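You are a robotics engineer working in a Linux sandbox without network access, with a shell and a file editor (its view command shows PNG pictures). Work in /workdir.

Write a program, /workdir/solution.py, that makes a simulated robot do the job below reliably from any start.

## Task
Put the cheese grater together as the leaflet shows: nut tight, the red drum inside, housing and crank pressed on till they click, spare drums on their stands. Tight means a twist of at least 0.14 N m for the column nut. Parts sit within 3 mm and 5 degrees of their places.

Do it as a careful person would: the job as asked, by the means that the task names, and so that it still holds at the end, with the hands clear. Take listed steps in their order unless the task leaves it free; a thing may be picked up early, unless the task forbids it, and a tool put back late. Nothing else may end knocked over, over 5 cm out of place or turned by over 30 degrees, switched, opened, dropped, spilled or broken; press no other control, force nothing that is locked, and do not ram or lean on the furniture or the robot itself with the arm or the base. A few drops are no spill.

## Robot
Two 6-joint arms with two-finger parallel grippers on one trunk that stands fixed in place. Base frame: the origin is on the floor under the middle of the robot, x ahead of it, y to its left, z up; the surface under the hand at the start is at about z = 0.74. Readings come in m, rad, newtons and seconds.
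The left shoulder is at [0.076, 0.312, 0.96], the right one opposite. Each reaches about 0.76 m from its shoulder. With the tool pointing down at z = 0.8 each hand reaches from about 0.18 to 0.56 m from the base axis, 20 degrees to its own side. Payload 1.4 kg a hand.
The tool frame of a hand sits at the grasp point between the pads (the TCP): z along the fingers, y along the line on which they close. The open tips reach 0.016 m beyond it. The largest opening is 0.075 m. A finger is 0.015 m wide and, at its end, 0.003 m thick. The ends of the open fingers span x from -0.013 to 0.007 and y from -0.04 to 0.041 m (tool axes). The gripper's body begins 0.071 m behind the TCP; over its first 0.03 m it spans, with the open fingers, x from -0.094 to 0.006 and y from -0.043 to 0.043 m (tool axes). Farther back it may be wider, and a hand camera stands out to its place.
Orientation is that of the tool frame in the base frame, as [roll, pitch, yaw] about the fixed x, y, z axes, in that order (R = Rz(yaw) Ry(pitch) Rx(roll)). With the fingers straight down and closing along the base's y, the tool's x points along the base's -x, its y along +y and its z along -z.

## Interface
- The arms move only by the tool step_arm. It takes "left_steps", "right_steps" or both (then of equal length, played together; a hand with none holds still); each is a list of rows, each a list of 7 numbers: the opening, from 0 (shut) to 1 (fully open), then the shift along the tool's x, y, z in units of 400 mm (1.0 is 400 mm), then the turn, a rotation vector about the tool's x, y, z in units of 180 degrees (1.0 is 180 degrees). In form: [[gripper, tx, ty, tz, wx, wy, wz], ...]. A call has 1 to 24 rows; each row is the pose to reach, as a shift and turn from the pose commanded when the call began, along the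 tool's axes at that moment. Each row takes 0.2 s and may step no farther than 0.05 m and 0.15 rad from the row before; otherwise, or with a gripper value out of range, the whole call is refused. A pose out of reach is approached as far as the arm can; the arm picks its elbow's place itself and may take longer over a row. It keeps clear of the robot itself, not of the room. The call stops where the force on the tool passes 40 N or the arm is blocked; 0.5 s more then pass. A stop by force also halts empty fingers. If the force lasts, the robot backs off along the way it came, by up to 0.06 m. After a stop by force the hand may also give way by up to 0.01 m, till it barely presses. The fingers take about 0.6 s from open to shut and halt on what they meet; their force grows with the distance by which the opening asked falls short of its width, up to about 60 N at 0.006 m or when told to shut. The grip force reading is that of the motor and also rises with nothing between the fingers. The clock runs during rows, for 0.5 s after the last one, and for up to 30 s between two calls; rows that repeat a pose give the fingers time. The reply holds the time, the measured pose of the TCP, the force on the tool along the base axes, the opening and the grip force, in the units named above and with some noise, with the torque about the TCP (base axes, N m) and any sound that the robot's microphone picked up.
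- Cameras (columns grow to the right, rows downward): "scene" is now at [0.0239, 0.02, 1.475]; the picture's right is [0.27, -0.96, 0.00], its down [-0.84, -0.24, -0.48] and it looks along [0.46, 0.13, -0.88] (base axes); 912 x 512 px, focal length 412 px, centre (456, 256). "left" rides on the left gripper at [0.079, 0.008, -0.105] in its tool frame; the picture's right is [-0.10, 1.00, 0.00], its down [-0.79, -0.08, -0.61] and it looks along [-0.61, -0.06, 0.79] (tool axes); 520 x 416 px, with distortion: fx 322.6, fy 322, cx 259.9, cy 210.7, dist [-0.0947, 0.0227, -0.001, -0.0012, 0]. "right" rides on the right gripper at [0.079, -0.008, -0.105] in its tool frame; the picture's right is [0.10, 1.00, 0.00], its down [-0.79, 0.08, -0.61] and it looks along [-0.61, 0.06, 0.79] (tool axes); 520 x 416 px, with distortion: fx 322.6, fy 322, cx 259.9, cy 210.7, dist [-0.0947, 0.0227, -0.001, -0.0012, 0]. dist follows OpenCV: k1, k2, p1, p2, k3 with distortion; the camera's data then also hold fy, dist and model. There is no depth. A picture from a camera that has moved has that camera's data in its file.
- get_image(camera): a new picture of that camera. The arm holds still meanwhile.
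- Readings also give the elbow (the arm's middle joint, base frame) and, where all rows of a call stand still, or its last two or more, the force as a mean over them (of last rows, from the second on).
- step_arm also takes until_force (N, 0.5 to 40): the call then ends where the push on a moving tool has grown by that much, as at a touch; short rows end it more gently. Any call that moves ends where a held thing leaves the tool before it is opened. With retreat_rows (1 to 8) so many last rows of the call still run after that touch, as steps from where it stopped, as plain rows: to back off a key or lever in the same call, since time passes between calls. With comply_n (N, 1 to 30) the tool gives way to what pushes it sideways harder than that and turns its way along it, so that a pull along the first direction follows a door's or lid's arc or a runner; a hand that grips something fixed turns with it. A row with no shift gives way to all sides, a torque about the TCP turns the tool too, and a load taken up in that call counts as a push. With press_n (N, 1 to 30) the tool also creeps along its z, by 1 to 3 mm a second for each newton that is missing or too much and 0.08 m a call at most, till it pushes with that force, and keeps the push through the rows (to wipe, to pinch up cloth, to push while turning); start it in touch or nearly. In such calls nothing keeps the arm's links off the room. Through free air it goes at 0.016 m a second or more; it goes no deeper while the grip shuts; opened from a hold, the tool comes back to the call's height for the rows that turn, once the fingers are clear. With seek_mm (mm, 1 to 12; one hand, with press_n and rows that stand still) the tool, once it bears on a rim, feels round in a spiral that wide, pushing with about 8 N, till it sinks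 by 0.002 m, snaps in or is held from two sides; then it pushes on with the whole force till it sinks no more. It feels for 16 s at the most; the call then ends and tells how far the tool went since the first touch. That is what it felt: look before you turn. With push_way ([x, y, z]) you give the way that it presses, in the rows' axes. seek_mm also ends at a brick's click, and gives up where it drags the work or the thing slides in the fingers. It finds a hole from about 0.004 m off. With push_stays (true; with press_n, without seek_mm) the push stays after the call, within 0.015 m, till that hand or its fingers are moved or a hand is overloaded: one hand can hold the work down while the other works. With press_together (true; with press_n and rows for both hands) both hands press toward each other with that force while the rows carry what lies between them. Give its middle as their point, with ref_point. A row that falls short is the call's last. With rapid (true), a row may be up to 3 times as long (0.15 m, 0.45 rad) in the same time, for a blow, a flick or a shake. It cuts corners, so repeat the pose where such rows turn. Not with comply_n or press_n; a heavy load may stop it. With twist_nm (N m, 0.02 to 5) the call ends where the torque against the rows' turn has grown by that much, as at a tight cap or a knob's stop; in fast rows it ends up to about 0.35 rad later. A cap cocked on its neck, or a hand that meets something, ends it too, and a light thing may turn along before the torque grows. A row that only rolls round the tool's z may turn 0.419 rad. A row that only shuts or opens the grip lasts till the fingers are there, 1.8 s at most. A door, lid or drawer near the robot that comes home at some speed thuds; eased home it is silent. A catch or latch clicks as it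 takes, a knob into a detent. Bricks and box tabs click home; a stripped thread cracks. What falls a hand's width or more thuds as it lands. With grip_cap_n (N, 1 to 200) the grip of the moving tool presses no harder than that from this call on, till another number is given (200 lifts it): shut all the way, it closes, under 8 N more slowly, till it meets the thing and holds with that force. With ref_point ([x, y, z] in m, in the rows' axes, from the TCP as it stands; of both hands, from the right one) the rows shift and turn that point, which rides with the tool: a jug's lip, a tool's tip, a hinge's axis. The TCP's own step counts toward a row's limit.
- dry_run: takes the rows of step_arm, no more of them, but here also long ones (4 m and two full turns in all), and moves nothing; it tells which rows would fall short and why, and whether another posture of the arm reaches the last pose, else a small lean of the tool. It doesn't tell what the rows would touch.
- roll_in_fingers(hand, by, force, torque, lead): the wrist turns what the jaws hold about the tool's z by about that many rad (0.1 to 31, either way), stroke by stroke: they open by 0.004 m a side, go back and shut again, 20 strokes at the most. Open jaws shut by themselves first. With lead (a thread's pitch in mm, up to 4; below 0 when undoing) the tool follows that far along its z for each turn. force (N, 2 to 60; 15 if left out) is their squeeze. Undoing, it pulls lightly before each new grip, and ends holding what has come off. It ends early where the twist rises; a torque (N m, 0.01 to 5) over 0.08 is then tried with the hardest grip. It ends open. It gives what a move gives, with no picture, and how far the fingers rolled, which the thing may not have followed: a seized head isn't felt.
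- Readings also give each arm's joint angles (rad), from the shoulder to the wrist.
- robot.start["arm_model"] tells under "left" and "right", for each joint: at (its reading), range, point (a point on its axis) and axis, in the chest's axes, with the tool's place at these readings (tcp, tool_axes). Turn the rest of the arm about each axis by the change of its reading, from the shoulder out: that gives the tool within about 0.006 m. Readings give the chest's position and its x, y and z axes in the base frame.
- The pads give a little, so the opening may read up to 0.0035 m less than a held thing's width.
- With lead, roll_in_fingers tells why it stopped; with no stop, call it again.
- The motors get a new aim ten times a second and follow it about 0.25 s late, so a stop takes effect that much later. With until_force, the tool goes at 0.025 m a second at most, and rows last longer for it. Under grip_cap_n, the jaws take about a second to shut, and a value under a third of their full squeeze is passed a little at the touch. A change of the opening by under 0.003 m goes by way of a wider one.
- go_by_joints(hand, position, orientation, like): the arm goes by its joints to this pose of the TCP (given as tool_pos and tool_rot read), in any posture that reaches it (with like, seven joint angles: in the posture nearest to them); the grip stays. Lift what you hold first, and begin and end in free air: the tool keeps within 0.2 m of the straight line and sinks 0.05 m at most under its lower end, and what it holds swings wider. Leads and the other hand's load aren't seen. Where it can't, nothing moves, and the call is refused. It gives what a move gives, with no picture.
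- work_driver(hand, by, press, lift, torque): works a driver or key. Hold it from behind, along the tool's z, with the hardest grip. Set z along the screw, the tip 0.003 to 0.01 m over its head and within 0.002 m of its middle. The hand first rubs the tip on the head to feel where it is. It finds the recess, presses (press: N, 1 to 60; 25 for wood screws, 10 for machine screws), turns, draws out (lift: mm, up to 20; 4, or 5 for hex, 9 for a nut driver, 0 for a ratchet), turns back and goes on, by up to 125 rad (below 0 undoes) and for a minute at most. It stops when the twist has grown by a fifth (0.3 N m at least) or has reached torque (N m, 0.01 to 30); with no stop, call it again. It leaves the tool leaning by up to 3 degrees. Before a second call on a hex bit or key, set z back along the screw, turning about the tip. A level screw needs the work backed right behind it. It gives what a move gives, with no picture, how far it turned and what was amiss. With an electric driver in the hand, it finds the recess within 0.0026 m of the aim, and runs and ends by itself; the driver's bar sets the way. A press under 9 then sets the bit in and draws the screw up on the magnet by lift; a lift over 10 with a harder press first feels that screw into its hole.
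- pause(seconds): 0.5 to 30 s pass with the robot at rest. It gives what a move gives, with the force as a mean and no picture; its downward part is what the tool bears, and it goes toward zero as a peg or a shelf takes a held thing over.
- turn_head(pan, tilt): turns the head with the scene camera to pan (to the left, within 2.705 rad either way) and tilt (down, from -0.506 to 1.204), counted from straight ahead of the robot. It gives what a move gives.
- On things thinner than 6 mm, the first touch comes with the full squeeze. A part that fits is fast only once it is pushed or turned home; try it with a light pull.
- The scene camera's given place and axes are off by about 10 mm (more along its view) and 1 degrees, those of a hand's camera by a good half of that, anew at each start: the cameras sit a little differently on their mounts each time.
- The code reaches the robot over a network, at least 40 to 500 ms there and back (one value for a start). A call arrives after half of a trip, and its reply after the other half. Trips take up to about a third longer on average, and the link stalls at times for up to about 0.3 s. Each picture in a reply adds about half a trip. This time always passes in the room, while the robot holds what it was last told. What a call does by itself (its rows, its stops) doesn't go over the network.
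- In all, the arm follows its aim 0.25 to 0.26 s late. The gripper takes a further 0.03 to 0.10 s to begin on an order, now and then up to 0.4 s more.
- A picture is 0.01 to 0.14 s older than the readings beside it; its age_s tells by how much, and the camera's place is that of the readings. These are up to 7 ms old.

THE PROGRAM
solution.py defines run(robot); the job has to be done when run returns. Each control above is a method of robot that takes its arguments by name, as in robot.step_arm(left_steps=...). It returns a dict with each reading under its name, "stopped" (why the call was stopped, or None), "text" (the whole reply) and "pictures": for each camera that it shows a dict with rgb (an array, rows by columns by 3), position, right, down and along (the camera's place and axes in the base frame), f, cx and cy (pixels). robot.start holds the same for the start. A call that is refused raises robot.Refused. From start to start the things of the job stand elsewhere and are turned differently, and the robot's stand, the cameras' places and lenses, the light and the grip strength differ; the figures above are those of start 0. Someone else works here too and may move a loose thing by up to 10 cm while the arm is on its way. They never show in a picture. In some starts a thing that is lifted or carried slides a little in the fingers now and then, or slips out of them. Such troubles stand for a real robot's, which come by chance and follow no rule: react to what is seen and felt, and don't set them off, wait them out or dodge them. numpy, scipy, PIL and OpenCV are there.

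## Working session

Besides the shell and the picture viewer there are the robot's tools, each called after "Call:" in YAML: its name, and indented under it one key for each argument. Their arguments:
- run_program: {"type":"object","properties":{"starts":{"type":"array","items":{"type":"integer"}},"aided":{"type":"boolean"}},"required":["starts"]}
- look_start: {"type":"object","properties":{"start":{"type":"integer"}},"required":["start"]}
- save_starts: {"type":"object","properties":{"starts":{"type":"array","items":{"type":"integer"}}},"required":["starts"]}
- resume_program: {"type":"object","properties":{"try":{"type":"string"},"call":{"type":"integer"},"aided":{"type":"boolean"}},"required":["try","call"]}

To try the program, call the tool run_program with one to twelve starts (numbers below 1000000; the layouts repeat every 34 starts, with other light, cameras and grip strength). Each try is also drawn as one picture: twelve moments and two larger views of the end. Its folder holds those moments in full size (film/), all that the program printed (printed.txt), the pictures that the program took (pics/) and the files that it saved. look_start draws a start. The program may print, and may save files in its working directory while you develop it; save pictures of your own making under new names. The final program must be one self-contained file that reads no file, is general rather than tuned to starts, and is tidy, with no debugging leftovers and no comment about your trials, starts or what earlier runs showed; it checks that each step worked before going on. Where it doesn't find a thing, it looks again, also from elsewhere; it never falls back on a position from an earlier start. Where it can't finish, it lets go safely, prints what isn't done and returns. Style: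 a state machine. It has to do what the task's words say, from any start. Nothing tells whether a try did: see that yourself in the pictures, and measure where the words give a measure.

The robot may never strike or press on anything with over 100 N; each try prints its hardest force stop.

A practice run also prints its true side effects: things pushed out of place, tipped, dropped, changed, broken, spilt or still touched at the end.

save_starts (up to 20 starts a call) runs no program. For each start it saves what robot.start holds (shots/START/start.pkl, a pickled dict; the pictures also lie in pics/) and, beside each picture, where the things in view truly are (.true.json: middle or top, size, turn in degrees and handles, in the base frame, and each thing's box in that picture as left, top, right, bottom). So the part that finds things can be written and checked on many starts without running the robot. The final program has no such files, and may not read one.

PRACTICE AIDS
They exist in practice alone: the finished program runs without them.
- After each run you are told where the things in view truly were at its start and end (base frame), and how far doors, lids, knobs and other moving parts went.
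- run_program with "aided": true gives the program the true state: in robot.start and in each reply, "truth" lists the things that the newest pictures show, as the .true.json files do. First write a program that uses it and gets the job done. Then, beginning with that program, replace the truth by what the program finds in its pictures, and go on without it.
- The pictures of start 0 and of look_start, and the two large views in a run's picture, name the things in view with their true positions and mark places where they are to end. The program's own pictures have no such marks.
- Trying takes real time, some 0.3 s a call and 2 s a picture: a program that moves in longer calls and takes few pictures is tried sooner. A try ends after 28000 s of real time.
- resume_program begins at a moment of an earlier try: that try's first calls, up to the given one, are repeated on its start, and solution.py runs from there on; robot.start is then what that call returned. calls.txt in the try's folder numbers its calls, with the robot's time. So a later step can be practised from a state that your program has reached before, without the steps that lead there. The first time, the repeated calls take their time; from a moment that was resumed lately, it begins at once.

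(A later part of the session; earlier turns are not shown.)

```bash
cd /workdir; python3 -c "
import json,pickle
for s in range(40):
    for c in ['scene','left','right']:
        for t in json.load(open(f'shots/{s}/pics/000_{c}.true.json'))['things']:
            if 'leaflet' in t['name']: print(s,c,t)
    d=pickle.load(open(f'shots/{s}/start.pkl','rb'))
    p=d['pictures']
    print(s,d['chest position'],d['head pan, tilt'],d['left_tool_pos'],d['right_tool_pos'],p['scene']['f'],p['left']['f'],p['left']['cx'],p['right']['f'],p['left']['dist'][:2], p['scene'].get('dist'))
"; cat shots/2/pics/000_scene.true.json
```

```text
0 [0.0001, -0.0001, 0.9599] [0.279, 1.066] [0.2588, 0.4723, 0.9702] [0.3114, -0.1162, 0.9714] 411.5 322.6 259.9 322.6 [-0.0947  0.0227] None
1 [-0.0001, 0.0001, 0.9599] [-0.07, 1.103] [0.3019, 0.3907, 0.9685] [0.3204, -0.2822, 0.9712] 411.9 322.6 259.9 322.6 [-0.0947  0.0227] None
2 [-0.0, -0.0, 0.9601] [0.016, 0.993] [0.2455, 0.4831, 1.0248] [0.277, -0.4408, 0.9979] 315.9 322.6 259.9 322.6 [-0.0947  0.0227] None
3 scene {'name': 'grater leaflet', 'centre': [0.687, 0.044, 0.873], 'size': [0.42, 0.193, 0.265], 'yaw': -87.0, 'tilt': 0, 'foot_top_z': [0.74, 1.005], 'box': [262, 0, 489, 178]}
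3 left {'name': 'grater leaflet', 'centre': [0.687, 0.044, 0.873], 'size': [0.42, 0.193, 0.265], 'yaw': -87.0, 'tilt': 0, 'foot_top_z': [0.74, 1.005], 'box': [-10, 287, 81, 426]}
3 right {'name': 'grater leaflet', 'centre': [0.687, 0.044, 0.873], 'size': [0.42, 0.193, 0.265], 'yaw': -87.0, 'tilt': 0, 'foot_top_z': [0.74, 1.005], 'box': [255, 254, 529, 431]}
3 [0.0, 0.0002, 0.9598] [-0.171, 1.155] [0.2759, 0.4423, 0.9684] [0.3401, -0.2026, 0.971] 362.4 322.6 259.9 322.6 [-0.0947  0.0227] None
4 [0.0002, 0.0, 0.96] [0.073, 1.018] [0.246, 0.4872, 0.9696] [0.309, -0.125, 0.9713] 318.2 322.6 259.9 322.6 [-0.0947  0.0227] None
5 [-0.0001, 0.0001, 0.96] [-0.084, 0.983] [0.2982, 0.1499, 0.9713] [0.3035, -0.1376, 0.9708] 341.7 322.6 259.9 322.6 [-0.0947  0.0227] None
6 [-0.0002, 0.0, 0.96] [0.077, 1.061] [0.2441, 0.4866, 0.9703] [0.2776, -0.4382, 0.968] 362.4 322.6 259.9 322.6 [-0.0947  0.0227] None
7 [0.0001, 0.0001, 0.96] [0.206, 1.035] [0.2567, 0.4692, 0.9699] [0.3045, -0.1339, 1.0154] 362.6 322.6 259.9 322.6 [-0.0947  0.0227] None
8 [-0.0, -0.0, 0.9599] [-0.147, 1.054] [0.274, 0.0035, 0.9719] [0.2855, -0.2709, 1.0159] 309.0 322.6 259.9 322.6 [-0.0947  0.0227] None
9 [-0.0, 0.0001, 0.9599] [-0.024, 0.911] [0.2817, 0.4331, 0.9687] [0.2363, -0.4877, 1.0241] 390.1 322.6 259.9 322.6 [-0.0947  0.0227] None
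10 scene {'name': 'grater leaflet', 'centre': [0.686, 0.046, 0.873], 'size': [0.42, 0.193, 0.265], 'yaw': -93.0, 'tilt': 0, 'foot_top_z': [0.74, 1.005], 'box': [389, 24, 595, 190]}
10 left {'name': 'grater leaflet', 'centre': [0.686, 0.046, 0.873], 'size': [0.42, 0.193, 0.265], 'yaw': -93.0, 'tilt': 0, 'foot_top_z': [0.74, 1.005], 'box': [53, 273, 370, 429]}
10 right {'name': 'grater leaflet', 'centre': [0.686, 0.046, 0.873], 'size': [0.42, 0.193, 0.265], 'yaw': -93.0, 'tilt': 0, 'foot_top_z': [0.74, 1.005], 'box': [210, 264, 487, 430]}
10 [-0.0, -0.0, 0.9599] [0.136, 1.098] [0.3083, 0.1301, 0.9713] [0.3003, -0.1486, 0.9713] 361.3 322.6 259.9 322.6 [-0.0947  0.0227] None
11 [-0.0001, 0.0001, 0.96] [-0.113, 0.852] [0.2669, 0.0595, 0.9714] [0.3271, -0.2195, 0.971] 308.5 322.6 259.9 322.6 [-0.0947  0.0227] None
12 [-0.0, -0.0001, 0.9598] [-0.101, 0.894] [0.2714, 0.0347, 0.9719] [0.3202, -0.2302, 0.9995] 307.9 322.6 259.9 322.6 [-0.0947  0.0227] None
13 [0.0, 0.0, 0.96] [0.178, 1.04] [0.2782, 0.44, 0.9693] [0.2994, -0.1458, 1.0227] 364.0 322.6 259.9 322.6 [-0.0947  0.0227] None
14 [0.0001, -0.0, 0.9599] [0.136, 1.1] [0.2681, 0.4526, 1.0177] [0.3394, -0.2025, 0.9716] 334.7 322.6 259.9 322.6 [-0.0947  0.0227] None
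15 [0.0, 0.0, 0.9598] [-0.187, 1.201] [0.2567, 0.4661, 1.0163] [0.2509, -0.105, 1.0238] 308.9 322.6 259.9 322.6 [-0.0947  0.0227] None
16 scene {'name': 'grater leaflet', 'centre': [0.673, 0.016, 0.873], 'size': [0.42, 0.193, 0.265], 'yaw': -100.0, 'tilt': 0, 'foot_top_z': [0.74, 1.005], 'box': [437, 5, 667, 182]}
16 left {'name': 'grater leaflet', 'centre': [0.673, 0.016, 0.873], 'size': [0.42, 0.193, 0.265], 'yaw': -100.0, 'tilt': 0, 'foot_top_z': [0.74, 1.005], 'box': [-11, 224, 297, 431]}
16 right {'name': 'grater leaflet', 'centre': [0.673, 0.016, 0.873], 'size': [0.42, 0.193, 0.265], 'yaw': -100.0, 'tilt': 0, 'foot_top_z': [0.74, 1.005], 'box': [151, 259, 438, 429]}
16 [-0.0001, 0.0001, 0.9599] [0.234, 1.143] [0.3401, 0.196, 0.9704] [0.2632, -0.0672, 0.9713] 375.9 322.6 259.9 322.6 [-0.0947  0.0227] None
17 [-0.0, -0.0001, 0.96] [0.145, 1.035] [0.2739, 0.4518, 0.9698] [0.3481, -0.188, 0.9714] 406.4 322.6 259.9 322.6 [-0.0947  0.0227] None
18 [-0.0, -0.0002, 0.9599] [-0.143, 1.021] [0.2827, 0.4347, 1.0088] [0.3009, -0.1431, 0.9714] 333.2 322.6 259.9 322.6 [-0.0947  0.0227] None
19 [0.0001, -0.0001, 0.9599] [-0.199, 1.035] [0.3072, 0.3784, 0.9698] [0.2979, -0.2574, 1.0332] 394.1 322.6 259.9 322.6 [-0.0947  0.0227] None
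20 scene {'name': 'grater leaflet', 'centre': [0.714, -0.066, 0.873], 'size': [0.42, 0.193, 0.265], 'yaw': -96.0, 'tilt': 0, 'foot_top_z': [0.74, 1.005], 'box': [409, 36, 610, 194]}
20 left {'name': 'grater leaflet', 'centre': [0.714, -0.066, 0.873], 'size': [0.42, 0.193, 0.265], 'yaw': -96.0, 'tilt': 0, 'foot_top_z': [0.74, 1.005], 'box': [-10, 280, 107, 427]}
20 right {'name': 'grater leaflet', 'centre': [0.714, -0.066, 0.873], 'size': [0.42, 0.193, 0.265], 'yaw': -96.0, 'tilt': 0, 'foot_top_z': [0.74, 1.005], 'box': [204, 250, 492, 430]}
20 [-0.0001, 0.0, 0.9599] [0.059, 1.079] [0.2749, 0.4454, 1.0109] [0.332, -0.2156, 0.9715] 349.3 322.6 259.9 322.6 [-0.0947  0.0227] None
21 [0.0001, -0.0, 0.96] [-0.178, 1.089] [0.3021, 0.3892, 0.9685] [0.3433, -0.3548, 0.9713] 374.0 322.6 259.9 322.6 [-0.0947  0.0227] None
22 [0.0, -0.0, 0.9601] [-0.031, 1.14] [0.2722, 0.0094, 0.973] [0.3001, -0.2562, 1.0258] 390.5 322.6 259.9 322.6 [-0.0947  0.0227] None
23 scene {'name': 'grater leaflet', 'centre': [0.71, 0.163, 0.873], 'size': [0.42, 0.193, 0.265], 'yaw': -96.0, 'tilt': 0, 'foot_top_z': [0.74, 1.005], 'box': [343, 0, 560, 161]}
23 left {'name': 'grater leaflet', 'centre': [0.71, 0.163, 0.873], 'size': [0.42, 0.193, 0.265], 'yaw': -96.0, 'tilt': 0, 'foot_top_z': [0.74, 1.005], 'box': [48, 266, 358, 429]}
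23 right {'name': 'grater leaflet', 'centre': [0.71, 0.163, 0.873], 'size': [0.42, 0.193, 0.265], 'yaw': -96.0, 'tilt': 0, 'foot_top_z': [0.74, 1.005], 'box': [455, 281, 528, 424]}
23 [-0.0001, -0.0001, 0.96] [0.18, 1.147] [0.3158, 0.2343, 0.9706] [0.2945, -0.411, 0.9675] 408.4 322.6 259.9 322.6 [-0.0947  0.0227] None
24 [0.0, -0.0, 0.9601] [0.176, 1.033] [0.2437, 0.4783, 1.0185] [0.3169, -0.101, 0.9716] 370.3 322.6 259.9 322.6 [-0.0947  0.0227] None
25 [0.0001, 0.0002, 0.96] [-0.241, 1.136] [0.3033, 0.3977, 0.9697] [0.3183, -0.2333, 0.9713] 398.0 322.6 259.9 322.6 [-0.0947  0.0227] None
26 [0.0, -0.0, 0.96] [0.014, 1.162] [0.2687, 0.0528, 1.0071] [0.2399, -0.4831, 1.0285] 344.7 322.6 259.9 322.6 [-0.0947  0.0227] None
27 [-0.0, 0.0, 0.9599] [-0.002, 1.037] [0.2736, 0.4507, 0.9692] [0.3349, -0.2096, 0.9919] 324.7 322.6 259.9 322.6 [-0.0947  0.0227] None
28 [-0.0, -0.0, 0.9599] [0.162, 1.117] [0.3461, 0.2451, 0.971] [0.2858, -0.428, 0.9696] 331.6 322.6 259.9 322.6 [-0.0947  0.0227] None
29 [0.0002, 0.0001, 0.9598] [0.075, 0.988] [0.2833, 0.432, 0.9964] [0.3417, -0.1971, 0.9713] 376.6 322.6 259.9 322.6 [-0.0947  0.0227] None
30 [0.0002, 0.0001, 0.96] [0.162, 1.11] [0.2476, 0.4789, 0.9704] [0.3079, -0.1272, 1.0114] 353.2 322.6 259.9 322.6 [-0.0947  0.0227] None
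31 [-0.0, -0.0001, 0.9601] [0.157, 1.087] [0.2819, 0.4364, 0.9693] [0.3311, -0.2169, 0.9714] 368.8 322.6 259.9 322.6 [-0.0947  0.0227] None
32 [0.0, -0.0001, 0.96] [0.047, 1.004] [0.2626, 0.4648, 0.971] [0.3089, -0.1277, 1.0079] 407.2 322.6 259.9 322.6 [-0.0947  0.0227] None
33 [-0.0001, -0.0001, 0.9599] [0.147, 1.082] [0.3077, 0.1317, 1.0012] [0.3032, -0.1382, 1.0207] 393.0 322.6 259.9 322.6 [-0.0947  0.0227] None
34 [-0.0001, 0.0002, 0.9602] [0.19, 1.016] [0.2562, 0.4664, 1.0173] [0.2676, -0.4592, 0.9979] 311.9 322.6 259.9 322.6 [-0.0947  0.0227] None
35 [-0.0002, 0.0001, 0.9599] [0.019, 1.101] [0.3019, 0.3906, 0.9684] [0.3092, -0.2465, 1.0141] 319.5 322.6 259.9 322.6 [-0.0947  0.0227] None
36 [0.0, 0.0002, 0.9602] [0.209, 0.894] [0.2436, 0.4798, 1.0218] [0.2781, -0.4428, 0.9693] 368.6 322.6 259.9 322.6 [-0.0947  0.0227] None
37 scene {'name': 'grater leaflet', 'centre': [0.687, 0.044, 0.873], 'size': [0.42, 0.193, 0.265], 'yaw': -87.0, 'tilt': 0, 'foot_top_z': [0.74, 1.005], 'box': [349, 19, 564, 176]}
37 left {'name': 'grater leaflet', 'centre': [0.687, 0.044, 0.873], 'size': [0.42, 0.193, 0.265], 'yaw': -87.0, 'tilt': 0, 'foot_top_z': [0.74, 1.005], 'box': [60, 265, 383, 428]}
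37 right {'name': 'grater leaflet', 'centre': [0.687, 0.044, 0.873], 'size': [0.42, 0.193, 0.265], 'yaw': -87.0, 'tilt': 0, 'foot_top_z': [0.74, 1.005], 'box': [232, 270, 519, 431]}
37 [0.0001, -0.0001, 0.96] [0.051, 1.108] [0.318, 0.1036, 0.9717] [0.2968, -0.1552, 0.9711] 402.1 322.6 259.9 322.6 [-0.0947  0.0227] None
38 [0.0001, 0.0, 0.9601] [0.197, 1.1] [0.2451, 0.4862, 0.9696] [0.2568, -0.0932, 1.0125] 312.0 322.6 259.9 322.6 [-0.0947  0.0227] None
39 [0.0, 0.0001, 0.9599] [0.016, 1.11] [0.3399, 0.2027, 0.9713] [0.2621, -0.0776, 1.0191] 379.7 322.6 259.9 322.6 [-0.0947  0.0227] None
{"time_s": 0.0, "things": [{"name": "grater column", "centre": [0.532, -0.315, 0.795], "size": [0.044, 0.122, 0.086], "yaw": 136.0, "tilt": 0, "foot_top_z": [0.752, 0.838], "box": [549, 216, 595, 266]}, {"name": "coarse drum", "centre": [0.407, 0.332, 0.784], "size": [0.058, 0.058, 0.099], "yaw": 65.0, "tilt": 90, "foot_top_z": [0.755, 0.813], "box": [301, 264, 346, 287]}, {"name": "fine drum", "centre": [0.601, 0.527, 0.802], "size": [0.058, 0.058, 0.099], "yaw": -137.0, "tilt": 0, "foot_top_z": [0.752, 0.851], "box": [258, 198, 290, 230]}, {"name": "medium drum", "centre": [0.491, 0.483, 0.802], "size": [0.058, 0.058, 0.099], "yaw": 75.0, "tilt": 0, "foot_top_z": [0.752, 0.851], "box": [259, 230, 294, 263]}, {"name": "feed chute", "centre": [0.481, -0.16, 0.779], "size": [0.058, 0.052, 0.055], "yaw": -90.0, "tilt": 0, "foot_top_z": [0.752, 0.807], "box": [506, 244, 532, 271]}, {"name": "food pusher", "centre": [0.494, 0.308, 0.793], "size": [0.051, 0.045, 0.083], "yaw": -47.0, "tilt": 0, "foot_top_z": [0.752, 0.835], "box": [327, 231, 356, 262]}, {"name": "catch cup", "centre": [0.397, 0.227, 0.778], "size": [0.057, 0.057, 0.052], "yaw": 25.0, "tilt": 0, "foot_top_z": [0.752, 0.804], "box":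 [353, 267, 379, 295]}, {"name": "column nut", "centre": [0.43, 0.006, 0.761], "size": [0.028, 0.028, 0.018], "yaw": -134.0, "tilt": 0, "foot_top_z": [0.752, 0.77], "box": [450, 270, 461, 282]}, {"name": "grater housing", "centre": [0.603, -0.085, 0.801], "size": [0.074, 0.061, 0.098], "yaw": -79.0, "tilt": 0, "foot_top_z": [0.752, 0.85], "box": [475, 197, 506, 231]}, {"name": "grater crank", "centre": [0.399, -0.116, 0.763], "size": [0.077, 0.022, 0.056], "yaw": 0.0, "tilt": 90, "foot_top_z": [0.752, 0.774], "box": [492, 273, 514, 301]}, {"name": "green napkin", "centre": [0.45, 0.783, 0.76], "corners": [[0.461, 0.679, 0.741], [0.471, 0.91, 0.754], [0.432, 0.926, 0.741], [0.433, 0.662, 0.741]], "top_z": 0.801, "own_corners": [[0.471, 0.768, 0.74], [0.433, 0.662, 0.741], [0.496, 0.743, 0.751], [0.432, 0.926, 0.741]], "lies_open": 0.18, "box": [139, 249, 212, 280]}]}
```

```bash
cd /workdir; cat > dev/k0.py <<'E'
import pickle,numpy as np
from scipy.spatial.transform import Rotation as Ro
np.set_printoptions(precision=4,suppress=True,linewidth=200)
for s in [0,5,8]:
  d=pickle.load(open(f'shots/{s}/start.pkl','rb'))
  for h in ['left','right']:
    m=d['arm_model'][h]
    R=np.eye(3);t=np.zeros(3)
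    print(s,h)
    for i in range(7):
        if i==2: continue
        a=np.array(m['axis'][i]);p=np.array(m['point'][i])
        print(i,R@p+t,R@a,m['range'][i])
        r=Ro.from_rotvec(-a/np.linalg.norm(a)*m['at'][i]).as_matrix()
        t=t+R@(p-r@p);R=R@r
    print('tcp',R@np.array(m['tcp'])+t,(R@np.array(m['tool_axes']).T).T.ravel())
E
python3 dev/k0.py
```

```text
0 left
0 [ 0.06    0.3    -0.0409] [ 0.  0. -1.] [-2.58309, 3.01942]
1 [0.08   0.2999 0.    ] [0.0001 1.     0.    ] [-1.53589, 2.05949]
3 [0.0799 0.3    0.264 ] [ 0.0001  1.     -0.    ] [0.03491, 3.05433]
4 [0.0199 0.3    0.509 ] [0.0001 1.     0.    ] [-1.53589, 1.53589]
5 [-0.0196  0.3     0.583 ] [-1.      0.0001 -0.0001] [0.03491, 3.10669]
6 [0.0199 0.2647 0.5831] [0.0001 1.     0.0001] [-2.05949, 2.05949]
tcp [0.0639 0.1336 0.5831] [ 1.     -0.0001  0.0001 -0.0001  0.      1.     -0.0001 -1.     -0.0001]
0 right
0 [ 0.06   -0.3    -0.0409] [0. 0. 1.] [-2.58309, 3.01942]
1 [ 0.08 -0.3   0.  ] [0.0001 1.     0.    ] [-1.53589, 2.05949]
3 [ 0.08  -0.3    0.264] [0.0001 1.     0.    ] [0.03491, 3.05433]
4 [ 0.02   -0.2999  0.509 ] [0.0001 1.     0.    ] [-1.53589, 1.53589]
5 [-0.0195 -0.2999  0.5831] [ 1.     -0.0001  0.    ] [0.03491, 3.10669]
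6 [ 0.0199 -0.2647  0.5832] [0.0001 1.     0.    ] [-2.05949, 2.05949]
tcp [ 0.064  -0.1336  0.5832] [ 1.     -0.0001  0.      0.      0.     -1.      0.0001  1.      0.    ]
5 left
0 [ 0.06    0.3    -0.0409] [ 0.  0. -1.] [-2.58309, 3.01942]
1 [ 0.08  0.3  -0.  ] [0.0001 1.     0.    ] [-1.53589, 2.05949]
3 [0.08   0.2999 0.264 ] [0.0001 1.     0.    ] [0.03491, 3.05433]
4 [0.0201 0.3    0.5091] [ 0.0001  1.     -0.    ] [-1.53589, 1.53589]
5 [-0.0193  0.3     0.5831] [-1.0001  0.0001  0.    ] [0.03491, 3.10669]
6 [0.0201 0.2648 0.5831] [0. 1. 0.] [-2.05949, 2.05949]
tcp [0.0641 0.1338 0.5831] [ 1. -0.  0. -0. -0.  1. -0. -1. -0.]
5 right
0 [ 0.06   -0.3    -0.0409] [0. 0. 1.] [-2.58309, 3.01942]
1 [ 0.08 -0.3   0.  ] [-0.  1.  0.] [-1.53589, 2.05949]
3 [ 0.08  -0.3    0.264] [-0.  1.  0.] [0.03491, 3.05433]
4 [ 0.02  -0.3    0.509] [-0.  1. -0.] [-1.53589, 1.53589]
5 [-0.0195 -0.3     0.583 ] [ 1.      0.     -0.0001] [0.03491, 3.10669]
6 [ 0.0199 -0.2647  0.5831] [-0.  1. -0.] [-2.05949, 2.05949]
tcp [ 0.0639 -0.1337  0.5831] [ 1.      0.     -0.0002 -0.0002 -0.     -1.     -0.      1.     -0.    ]
8 left
0 [ 0.06    0.3    -0.0409] [ 0.  0. -1.] [-2.58309, 3.01942]
1 [0.08 0.3  0.  ] [-0.  1.  0.] [-1.53589, 2.05949]
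3 [0.08  0.3   0.264] [-0.  1.  0.] [0.03491, 3.05433]
4 [0.02  0.3   0.509] [-0.  1.  0.] [-1.53589, 1.53589]
5 [-0.0195  0.3     0.583 ] [-1.     -0.     -0.0001] [0.03491, 3.10669]
6 [0.02   0.2647 0.5829] [-0.0001  1.      0.    ] [-2.05949, 2.05949]
tcp [0.0639 0.1338 0.5829] [ 1.      0.0001  0.0001 -0.0001 -0.0001  1.      0.0001 -1.     -0.    ]
8 right
0 [ 0.06   -0.3    -0.0409] [0. 0. 1.] [-2.58309, 3.01942]
1 [ 0.08 -0.3   0.  ] [-0.  1.  0.] [-1.53589, 2.05949]
3 [ 0.08   -0.2999  0.264 ] [-0.  1.  0.] [0.03491, 3.05433]
4 [ 0.02  -0.3    0.509] [-0.  1. -0.] [-1.53589, 1.53589]
5 [-0.0196 -0.3     0.5831] [ 1.  0. -0.] [0.03491, 3.10669]
6 [ 0.02   -0.2648  0.5831] [-0.0001  1.      0.0001] [-2.05949, 2.05949]
tcp [ 0.064  -0.1338  0.583 ] [ 1.      0.0001 -0.     -0.      0.0001 -1.     -0.0001  1.      0.0001]
```

```bash
cd /workdir; cat > dev/x0.py <<'E'
import numpy as np, cv2, pickle, time
from scipy.spatial.transform import Rotation as Ro
np.set_printoptions(precision=4,suppress=True,linewidth=200)
def Rz(a): return Ro.from_euler('z',a).as_matrix()
def Ry(a): return Ro.from_euler('y',a).as_matrix()
def Rx(a): return Ro.from_euler('x',a).as_matrix()
DOWN=np.diag([-1.,1,-1])
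D=np.pi/180
class B:
    def __init__(s,robot):
        s.r=robot; s.last=robot.start; s.n=0
        s.cmd={h:s.pose(h) for h in('left','right')}; s.g={'left':1.,'right':1.}
    def pose(s,h): return np.array(s.last[h+'_tool_pos']),Ro.from_euler('xyz',s.last[h+'_tool_rot']).as_matrix()
    def rows(s,h,p,R,step=0.04,ang=0.12):
        p0,R0=s.cmd[h]
        d=R0.T@(np.array(p)-p0); w=Ro.from_matrix(R0.T@R).as_rotvec()
        n=int(max(1,np.ceil(np.linalg.norm(d)/step),np.ceil(np.linalg.norm(w)/ang)))
        return [[s.g[h],*map(float,d*k/n/0.4),*map(float,w*k/n/np.pi)] for k in range(1,n+1)]
    def move(s,h,p,R,**kw):
        rows=s.rows(h,p,R)
        s.last=s.r.step_arm(**{h+'_steps':rows},**kw); s.cmd[h]=(np.array(p,float),R)
        pp,RR=s.pose(h)
        print(h,'to',np.array(p),'err',pp-p,Ro.from_matrix(RR@R.T).as_rotvec()/D,s.last['stopped'],s.last[h+'_joint angles'],s.last[h+'_ft_force'])
        return s.last
    def pic(s,c):
        r=s.r.get_image(camera=c); s.n+=1
        pickle.dump(r,open(f'p{s.n:03d}_{c}.pkl','wb'))
        return r
E
cat dev/x0.py > solution.py; cat >> solution.py <<'E'
def run(robot):
    b=B(robot)
    print([a for a in dir(robot) if not a.startswith('_')])
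    print(robot.start['truth'])
    t=time.time()
    r=robot.dry_run(right_steps=[[1,-0.5,0,0,0,0,0],[1,-1.,0,0,0,0,0]]); print(r, time.time()-t)
    r=b.move('right',[0.35,-0.05,0.97],Ry(-20*D)@DOWN); print({k:v for k,v in r.items() if k not in('pictures','truth')},list(r['pictures']), time.time()-t)
    r=b.pic('right'); print({k:v for k,v in r.items() if k not in('pictures','truth')},list(r['pictures']), time.time()-t)
    R=Ry(-35*D)@DOWN
    b.move('right',[0.45,0.0,0.92],R); b.pic('right')
    r=robot.turn_head(pan=0.1,tilt=0.2); print(r['text'],list(r['pictures']), time.time()-t)
    b.pic('scene')
    r=robot.go_by_joints(hand='right',position=[0.3,-0.2,0.95],orientation=[np.pi,0,np.pi]); print(r['text'],time.time()-t)
    r=robot.pause(seconds=1); print(r['text'],time.time()-t)
E
```

```text
(no output)
```

Call:
run_program:
  starts: [4]
  aided: true

```text
start 4: the program ran to its end; ended at 8 s after 9 calls; force stops 0; side effects: none; picture: runs/004_start4/film.png
truly, at the start (base frame, m): grater column middle [0.381, -0.299, 0.795], turned 125.0 degrees; coarse drum middle [0.257, 0.332, 0.784], turned 0.0 degrees; fine drum middle [0.46, 0.311, 0.802], turned 91.0 degrees; medium drum middle [0.47, 0.49, 0.802], turned 142.0 degrees; feed chute middle [0.333, -0.196, 0.779], turned 164.0 degrees; food pusher middle [0.286, 0.485, 0.793], turned -80.0 degrees; catch cup middle [0.37, 0.398, 0.778], turned 26.0 degrees; column nut middle [0.278, 0.103, 0.761], turned -50.0 degrees; grater housing middle [0.483, -0.091, 0.801], turned 88.0 degrees; grater crank middle [0.249, -0.116, 0.763], turned 0.0 degrees; grater board middle [0.347, 0.112, 0.759], turned -90.0 degrees; grater base middle [0.402, 0.112, 0.768], turned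 -90.0 degrees; green napkin middle [0.3, 0.783, 0.76], its own corners [[0.321, 0.768, 0.74], [0.283, 0.662, 0.741], [0.346, 0.743, 0.751], [0.282, 0.927, 0.741]], 18% lying open; red striped towel middle [0.555, 0.732, 0.759], its own corners [[0.53, 0.819, 0.753], [0.464, 0.699, 0.741], [0.542, 0.623, 0.742], [0.729, 0.771, 0.742]], 31% lying open
truly, at the end (base frame, m): grater column middle [0.381, -0.299, 0.795], turned 125.0 degrees; coarse drum middle [0.257, 0.332, 0.784], turned 0.0 degrees; medium drum middle [0.47, 0.49, 0.802], turned 142.0 degrees; feed chute middle [0.333, -0.196, 0.779], turned 164.0 degrees; food pusher middle [0.286, 0.485, 0.793], turned -80.0 degrees; catch cup middle [0.37, 0.398, 0.778], turned 26.0 degrees; grater housing middle [0.483, -0.091, 0.801], turned 88.0 degrees; grater crank middle [0.249, -0.116, 0.763], turned 0.0 degrees; green napkin middle [0.3, 0.783, 0.76], its own corners [[0.321, 0.768, 0.74], [0.283, 0.662, 0.741], [0.346, 0.743, 0.751], [0.282, 0.927, 0.741]], 18% lying open; grater board middle [0.347, 0.112, 0.759], turned -90.0 degrees; grater base middle [0.402, 0.112, 0.768], turned -90.0 degrees; red striped towel middle [0.555, 0.732, 0.759], its own corners [[0.53, 0.819, 0.753], [0.464, 0.699, 0.741], [0.542, 0.623, 0.742], [0.729, 0.771, 0.742]], 31% lying open
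 0.0016] [ 0.4519  0.2773 -0.0636] None [0.738, 0.553, 0.0, 1.398, 0.714, 1.958, 0.646] [-1.1, -1.0, 0.5]
clock: 4.9
left_tool_pos: [0.246, 0.4872, 0.9696]
left_tool_rot: [3.129, -0.003, -3.14]
left_ft_force: [-0.5, -0.5, -0.2]
left_wrist_torque: [0.03, 0.03, 0.03]
left_grip_width: 0.075
left_gripper_force: 0.0
left_joint angles: [-0.677, 0.091, 0.0, 1.773, 1.274, 1.583, -0.677]
left_elbow: [0.0941, 0.3269, 1.223]
right_tool_pos: [0.4459, -0.0011, 0.9216]
right_tool_rot: [3.132, 0.606, 3.135]
right_ft_force: [-1.2, -2.4, -0.2]
right_wrist_torque: [0.01, 0.08, -0.02]
right_grip_width: 0.075
right_gripper_force: 0.0
right_joint angles: [0.738, 0.553, 0.0, 1.398, 0.714, 1.958, 0.646]
right_elbow: [0.1769, -0.1932, 1.1848]
chest position: [0.0002, 0.0, 0.96]
chest axes: [[1.0, 0.0, 0.0], [0.0, 1.0, 0.0], [0.0, 0.0, 1.0]]
head pan, tilt: [0.101, 0.202] [] 3.361624002456665
clock: 6.3
left_tool_pos: [0.2461, 0.487, 0.9696]
left_tool_rot: [3.129, -0.003, -3.141]
left_ft_force: [0.2, -0.9, 0.3]
left_wrist_torque: [0.0, 0.01, 0.0]
left_grip_width: 0.075
left_gripper_force: 0.0
left_joint angles: [-0.677, 0.091, 0.0, 1.773, 1.274, 1.583, -0.677]
left_elbow: [0.0941, 0.3269, 1.223]
right_tool_pos: [0.3007, -0.2003, 0.9497]
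right_tool_rot: [-3.135, -0.002, 3.135]
right_ft_force: [3.2, 2.4, 0.7]
right_wrist_torque: [-0.06, 0.04, -0.02]
right_grip_width: 0.075
right_gripper_force: 0.1
right_joint angles: [0.339, 0.122, 0.0, 1.817, 1.206, 1.578, 0.346]
right_elbow: [0.1091, -0.2831, 1.2221]
chest position: [0.0002, 0.0, 0.96]
chest axes: [[1.0, 0.0, 0.0], [0.0, 1.0, 0.0], [0.0, 0.0, 1.0]]
head pan, tilt: [0.101, 0.202] 4.716660737991333
clock: 8.0
left_tool_pos: [0.2461, 0.4871, 0.9696]
left_tool_rot: [3.129, -0.003, -3.141]
left_ft_force: [0.1, 0.8, 0.4]
left_mean force: [-0.05, -0.06, -0.22]
left_wrist_torque: [-0.02, -0.03, -0.01]
left_grip_width: 0.075
left_gripper_force: 0.1
left_joint angles: [-0.677, 0.091, 0.0, 1.773, 1.274, 1.583, -0.677]
left_elbow: [0.0941, 0.3269, 1.223]
right_tool_pos: [0.3006, -0.2006, 0.9497]
right_tool_rot: [-3.133, -0.002, 3.135]
right_ft_force: [1.9, -0.1, 0.8]
right_mean force: [1.97, 0.8, 0.79]
right_wrist_torque: [-0.05, 0.04, -0.05]
right_grip_width: 0.075
right_gripper_force: 0.0
right_joint angles: [0.339, 0.122, 0.0, 1.817, 1.208, 1.578, 0.346]
right_elbow: [0.1091, -0.2831, 1.2221]
chest position: [0.0002, 0.0, 0.96]
chest axes: [[1.0, 0.0, 0.0], [0.0, 1.0, 0.0], [0.0, 0.0, 1.0]]
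head pan, tilt: [0.101, 0.202] 5.321157455444336
```

```bash
cd /workdir/runs/004_start4; ls -R . | head -60; cat calls.txt | cut -c1-300; head -8 printed.txt | cut -c1-2500
```

```text
.:
calls.txt
film
film.png
p001_right.pkl
p002_right.pkl
p003_scene.pkl
pics
printed.txt
solution.py

./film:
00_0s.png
01_0s.png
02_0s.png
03_5s.png
04_5s.png
05_5s.png
06_5s.png
07_5s.png
08_5s.png
09_8s.png
10_8s.png
11_8s.png

./pics:
000_left.json
000_left.png
000_right.json
000_right.png
000_scene.json
000_scene.png
003_right.json
003_right.png
005_right.json
005_right.png
007_scene.json
007_scene.png
1 0.1 s dry_run
2 1.4 s step_arm
3 1.5 s get_image
4 3.0 s step_arm
5 3.1 s get_image
6 4.9 s turn_head
7 5.1 s get_image
8 6.3 s go_by_joints
9 8.0 s pause
['Refused', 'start']
[{'name': 'grater column', 'centre': [0.381, -0.299, 0.795], 'size': [0.044, 0.122, 0.086], 'yaw': 125.0, 'tilt': 0, 'foot_top_z': [0.752, 0.838]}, {'name': 'coarse drum', 'centre': [0.257, 0.332, 0.784], 'size': [0.058, 0.058, 0.099], 'yaw': 0.0, 'tilt': 90, 'foot_top_z': [0.755, 0.813]}, {'name': 'fine drum', 'centre': [0.46, 0.311, 0.802], 'size': [0.058, 0.058, 0.099], 'yaw': 91.0, 'tilt': 0, 'foot_top_z': [0.752, 0.851]}, {'name': 'medium drum', 'centre': [0.47, 0.49, 0.802], 'size': [0.058, 0.058, 0.099], 'yaw': 142.0, 'tilt': 0, 'foot_top_z': [0.752, 0.851]}, {'name': 'feed chute', 'centre': [0.333, -0.196, 0.779], 'size': [0.058, 0.052, 0.055], 'yaw': 164.0, 'tilt': 0, 'foot_top_z': [0.752, 0.807]}, {'name': 'food pusher', 'centre': [0.286, 0.485, 0.793], 'size': [0.051, 0.045, 0.083], 'yaw': -80.0, 'tilt': 0, 'foot_top_z': [0.752, 0.835]}, {'name': 'catch cup', 'centre': [0.37, 0.398, 0.778], 'size': [0.057, 0.057, 0.052], 'yaw': 26.0, 'tilt': 0, 'foot_top_z': [0.752, 0.804]}, {'name': 'column nut',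 'centre': [0.278, 0.103, 0.761], 'size': [0.028, 0.028, 0.018], 'yaw': -50.0, 'tilt': 0, 'foot_top_z': [0.752, 0.77]}, {'name': 'grater housing', 'centre': [0.483, -0.091, 0.801], 'size': [0.074, 0.061, 0.098], 'yaw': 88.0, 'tilt': 0, 'foot_top_z': [0.752, 0.85]}, {'name': 'grater crank', 'centre': [0.249, -0.116, 0.763], 'size': [0.077, 0.022, 0.056], 'yaw': 0.0, 'tilt': 90, 'foot_top_z': [0.752, 0.774]}, {'name': 'grater board', 'centre': [0.347, 0.112, 0.759], 'size': [0.86, 0.33, 0.038], 'yaw': -90.0, 'tilt': 0, 'foot_top_z': [0.74, 0.778]}, {'name': 'grater base', 'centre': [0.402, 0.112, 0.768], 'size': [0.26, 0.16, 0.032], 'yaw': -90.0, 'tilt': 0, 'foot_top_z': [0.752, 0.784]}, {'name': 'green napkin', 'centre': [0.3, 0.783, 0.76], 'corners': [[0.311, 0.679, 0.741], [0.321, 0.91, 0.754], [0.282, 0.927, 0.741], [0.283, 0.662, 0.741]], 'top_z': 0.801, 'own_corners': [[0.321, 0.768, 0.74], [0.283, 0.662, 0.741], [0.346, 0.743, 0.751], [0.282, 0.927, 0.741]], 'lies_open': 0.18}, {'name': 'red striped towel', 'centre': [0.555, 0.732, 0.759], 'corners': [[0.664, 0.616, 0.764], [0.729, 0.771, 0.742], [0.48, 0.833, 0.741], [0.464, 0.699, 0.741]], 'top_z': 0.808, 'own_corners': [[0.53, 0.819, 0.753], [0.464, 0.699, 0.741], [0.542, 0.623, 0.742], [0.729, 0.771, 0.742]], 'lies_open': 0.31}]
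{'stopped': None, 'text': 'right hand would fall short: row 1, 2 (row 1: joint 4 at its end (1 is at the shoulder); short by 0.088 m and 0.0 rad; no clear posture reaches the last pose from here)', 'right hand would fall short': 'row 1, 2 (row 1: joint 4 at its end (1 is at the shoulder); short by 0.088 m and 0.0 rad; no clear posture reaches the last pose from here)', 'truth': [{'name': 'grater column', 'centre': [0.381, -0.299, 0.795], 'size': [0.044, 0.122, 0.086], 'yaw': 125.0, 'tilt': 0, 'foot_top_z': [0.752, 0.838]}, {'name': 'coarse drum', 'centre': [0.257, 0.332, 0.784], 'size': [0.058, 0.058, 0.099], 'yaw': 0.0, 'tilt': 90, 'foot_top_z': [0.755, 0.813]}, {'name': 'fine drum', 'centre': [0.46, 0.311, 0.802], 'size': [0.058, 0.058, 0.099], 'yaw': 91.0, 'tilt': 0, 'foot_top_z': [0.752, 0.851]}, {'name': 'medium drum', 'centre': [0.47, 0.49, 0.802], 'size': [0.058, 0.058, 0.099], 'yaw': 142.0, 'tilt': 0, 'foot_top_z': [0.752, 0.851]}, {'name': 'feed chute', 'centre': [0.333, -0.196, 0.779], 'size': [0.058, 0.052, 0.055], 'yaw': 164.0, 'tilt': 0, 'foot_top_z': [0.752, 0.807]}, {'name': 'food pusher', 'centre': [0.286, 0.485, 0.793], 'size': [0.051, 0.045, 0.083], 'yaw': -80.0, 'tilt': 0, 'foot_top_z': [0.752, 0.835]}, {'name': 'catch cup', 'centre': [0.37, 0.398, 0.778], 'size': [0.057, 0.057, 0.052], 'yaw': 26.0, 'tilt': 0, 'foot_top_z': [0.752, 0.804]}, {'name': 'column nut', 'centre': [0.278, 0.103, 0.761], 'size': [0.028, 0.028, 0.018], 'yaw': -50.0, 'tilt': 0, 'foot_top_z': [0.752, 0.77]}, {'name': 'grater housing', 'centre': [0.483, -0.091, 0.801], 'size': [0.074, 0.061, 0.098], 'yaw': 88.0, 'tilt': 0, 'foot_top_z': [0.752, 0.85]}, {'name': 'grater crank', 'centre': [0.249, -0.116, 0.763], 'size': [0.077, 0.022, 0.056], 'yaw': 0.0, 'tilt': 90, 'foot_top_z': [0.752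, 0.774]}, {'name': 'grater board', 'centre': [0.347, 0.112, 0.759], 'size': [0.86, 0.33, 0.038], 'yaw': -90.0, 'tilt': 0, 'foot_top_z': [0.74, 0.778]}, {'name': 'grater base', 'centre': [0.402, 0.112, 0.768], 'size': [0.26, 0.16, 0.032], 'yaw': -90.0, 'tilt': 0, 'foot_top_z': [0.752, 0.784]}, {'name': 'green napkin', 'centre': [0.3, 0.783, 0.76], 'corners': [[0.311, 0.679, 0.741], [0.321, 0.91, 0.754], [0.282, 0.927, 0.741], [0.283, 0.662, 0.741]], 'top_z': 0.801, 'own_corners': [[0.321, 0.768, 0.74], [0.283, 0.662, 0.741], [0.346, 0.743, 0.751], [0.282, 0.927, 0.741]], 'lies_open': 0.18}, {'name': 'red striped towel', 'centre': [0.555, 0.732, 0.759], 'corners': [[0.664, 0.616, 0.764], 
right to [ 0.35 -0.05  0.97] err [-0.0028 -0.0027  0.0008] [-0.087   0.4046  0.2895] None [0.737, 0.298, 0.0, 1.506, 1.079, 1.798, 0.702] [-3.0, -4.5, -2.2]
{'stopped': None, 'text': "clock: 1.4\nleft_tool_pos: [0.2459, 0.4873, 0.9696]\nleft_tool_rot: [3.129, -0.003, -3.14]\nleft_ft_force: [0.0, 0.9, 0.5]\nleft_wrist_torque: [0.0, 0.02, -0.01]\nleft_grip_width: 0.075\nleft_gripper_force: 0.1\nleft_joint angles: [-0.677, 0.091, 0.0, 1.773, 1.274, 1.583, -0.677]\nleft_elbow: [0.0941, 0.3269, 1.223]\nright_tool_pos: [0.3472, -0.0527, 0.9708]\nright_tool_rot: [-3.14, 0.342, -3.136]\nright_ft_force: [-3.0, -4.5, -2.2]\nright_wrist_torque: [-0.02, 0.08, 0.05]\nright_grip_width: 0.075\nright_gripper_force: 0.2\nright_joint angles: [0.737, 0.298, 0.0, 1.506, 1.079, 1.798, 0.702]\nright_elbow: [0.132, -0.2341, 1.212]\nright joints allow a turn about the tool's z of: [1.222, -2.793]\nchest position: [0.0002, 0.0, 0.96]\nchest axes: [[1.0, 0.0, 0.0], [0.0, 1.0, 0.0], [0.0, 0.0, 1.0]]\nhead pan, tilt: [0.073, 1.018]", 'clock': 1.4, 'left_tool_pos': [0.2459, 0.4873, 0.9696], 'left_tool_rot': [3.129,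 -0.003, -3.14], 'left_ft_force': [0.0, 0.9, 0.5], 'left_wrist_torque': [0.0, 0.02, -0.01], 'left_grip_width': 0.075, 'left_gripper_force': 0.1, 'left_joint angles': [-0.677, 0.091, 0.0, 1.773, 1.274, 1.583, -0.677], 'left_elbow': [0.0941, 0.3269, 1.223], 'right_tool_pos': [0.3472, -0.0527, 0.9708], 'right_tool_rot': [-3.14, 0.342, -3.136], 'right_ft_force': [-3.0, -4.5, -2.2], 'right_wrist_torque': [-0.02, 0.08, 0.05], 'right_grip_width': 0.075, 'right_gripper_force': 0.2, 'right_joint angles': [0.737, 0.298, 0.0, 1.506, 1.079, 1.798, 0.702], 'right_elbow': [0.132, -0.2341, 1.212], "right joints allow a turn about the tool's z of": [1.222, -2.793], 'chest position': [0.0002, 0.0, 0.96], 'chest axes': [[1.0, 0.0, 0.0], [0.0, 1.0, 0.0], [0.0, 0.0, 1.0]], 'head pan, tilt': [0.073, 1.018]} [] 0.8219869136810303
{'stopped': None, 'text': 'taken', 'taken': ''} ['right'] 1.376666784286499
right to [0.45 0.   0.92] err [-0.0043 -0.001   0.0016] [ 0.4519  0.2773 -0.0636] None [0.738, 0.553, 0.0, 1.398, 0.714, 1.958, 0.646] [-1.1, -1.0, 0.5]
clock: 4.9
```

View /workdir/runs/004_start4/film.png

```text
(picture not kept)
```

```bash
cd /workdir; cat > dev/mont.py <<'E'
import sys,cv2,numpy as np,os
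# usage: mont.py out cols scale files...
out,cols,sc=sys.argv[1],int(sys.argv[2]),float(sys.argv[3])
ims=[]
for f in sys.argv[4:]:
    im=cv2.imread(f)
    if 'scene' not in f and 'film' not in f and not os.environ.get('NOROT'): im=im[::-1,::-1].copy()
    im=cv2.resize(im,None,fx=sc,fy=sc,interpolation=cv2.INTER_CUBIC if sc>1 else cv2.INTER_AREA)
    cv2.putText(im,os.path.basename(f)[:-4],(3,14),0,0.5,(0,255,255),1); ims.append(im)
h=max(i.shape[0] for i in ims);w=max(i.shape[1] for i in ims)
ims=[np.pad(i,((0,h-i.shape[0]),(0,w-i.shape[1]),(0,0))) for i in ims]
while len(ims)%cols: ims.append(ims[0]*0)
cv2.imwrite(out,np.vstack([np.hstack(ims[i:i+cols]) for i in range(0,len(ims),cols)]))
E
python3 dev/mont.py v/a.png 2 1.8 runs/004_start4/pics/00[35]_right.png
```

```text
(no output)
```

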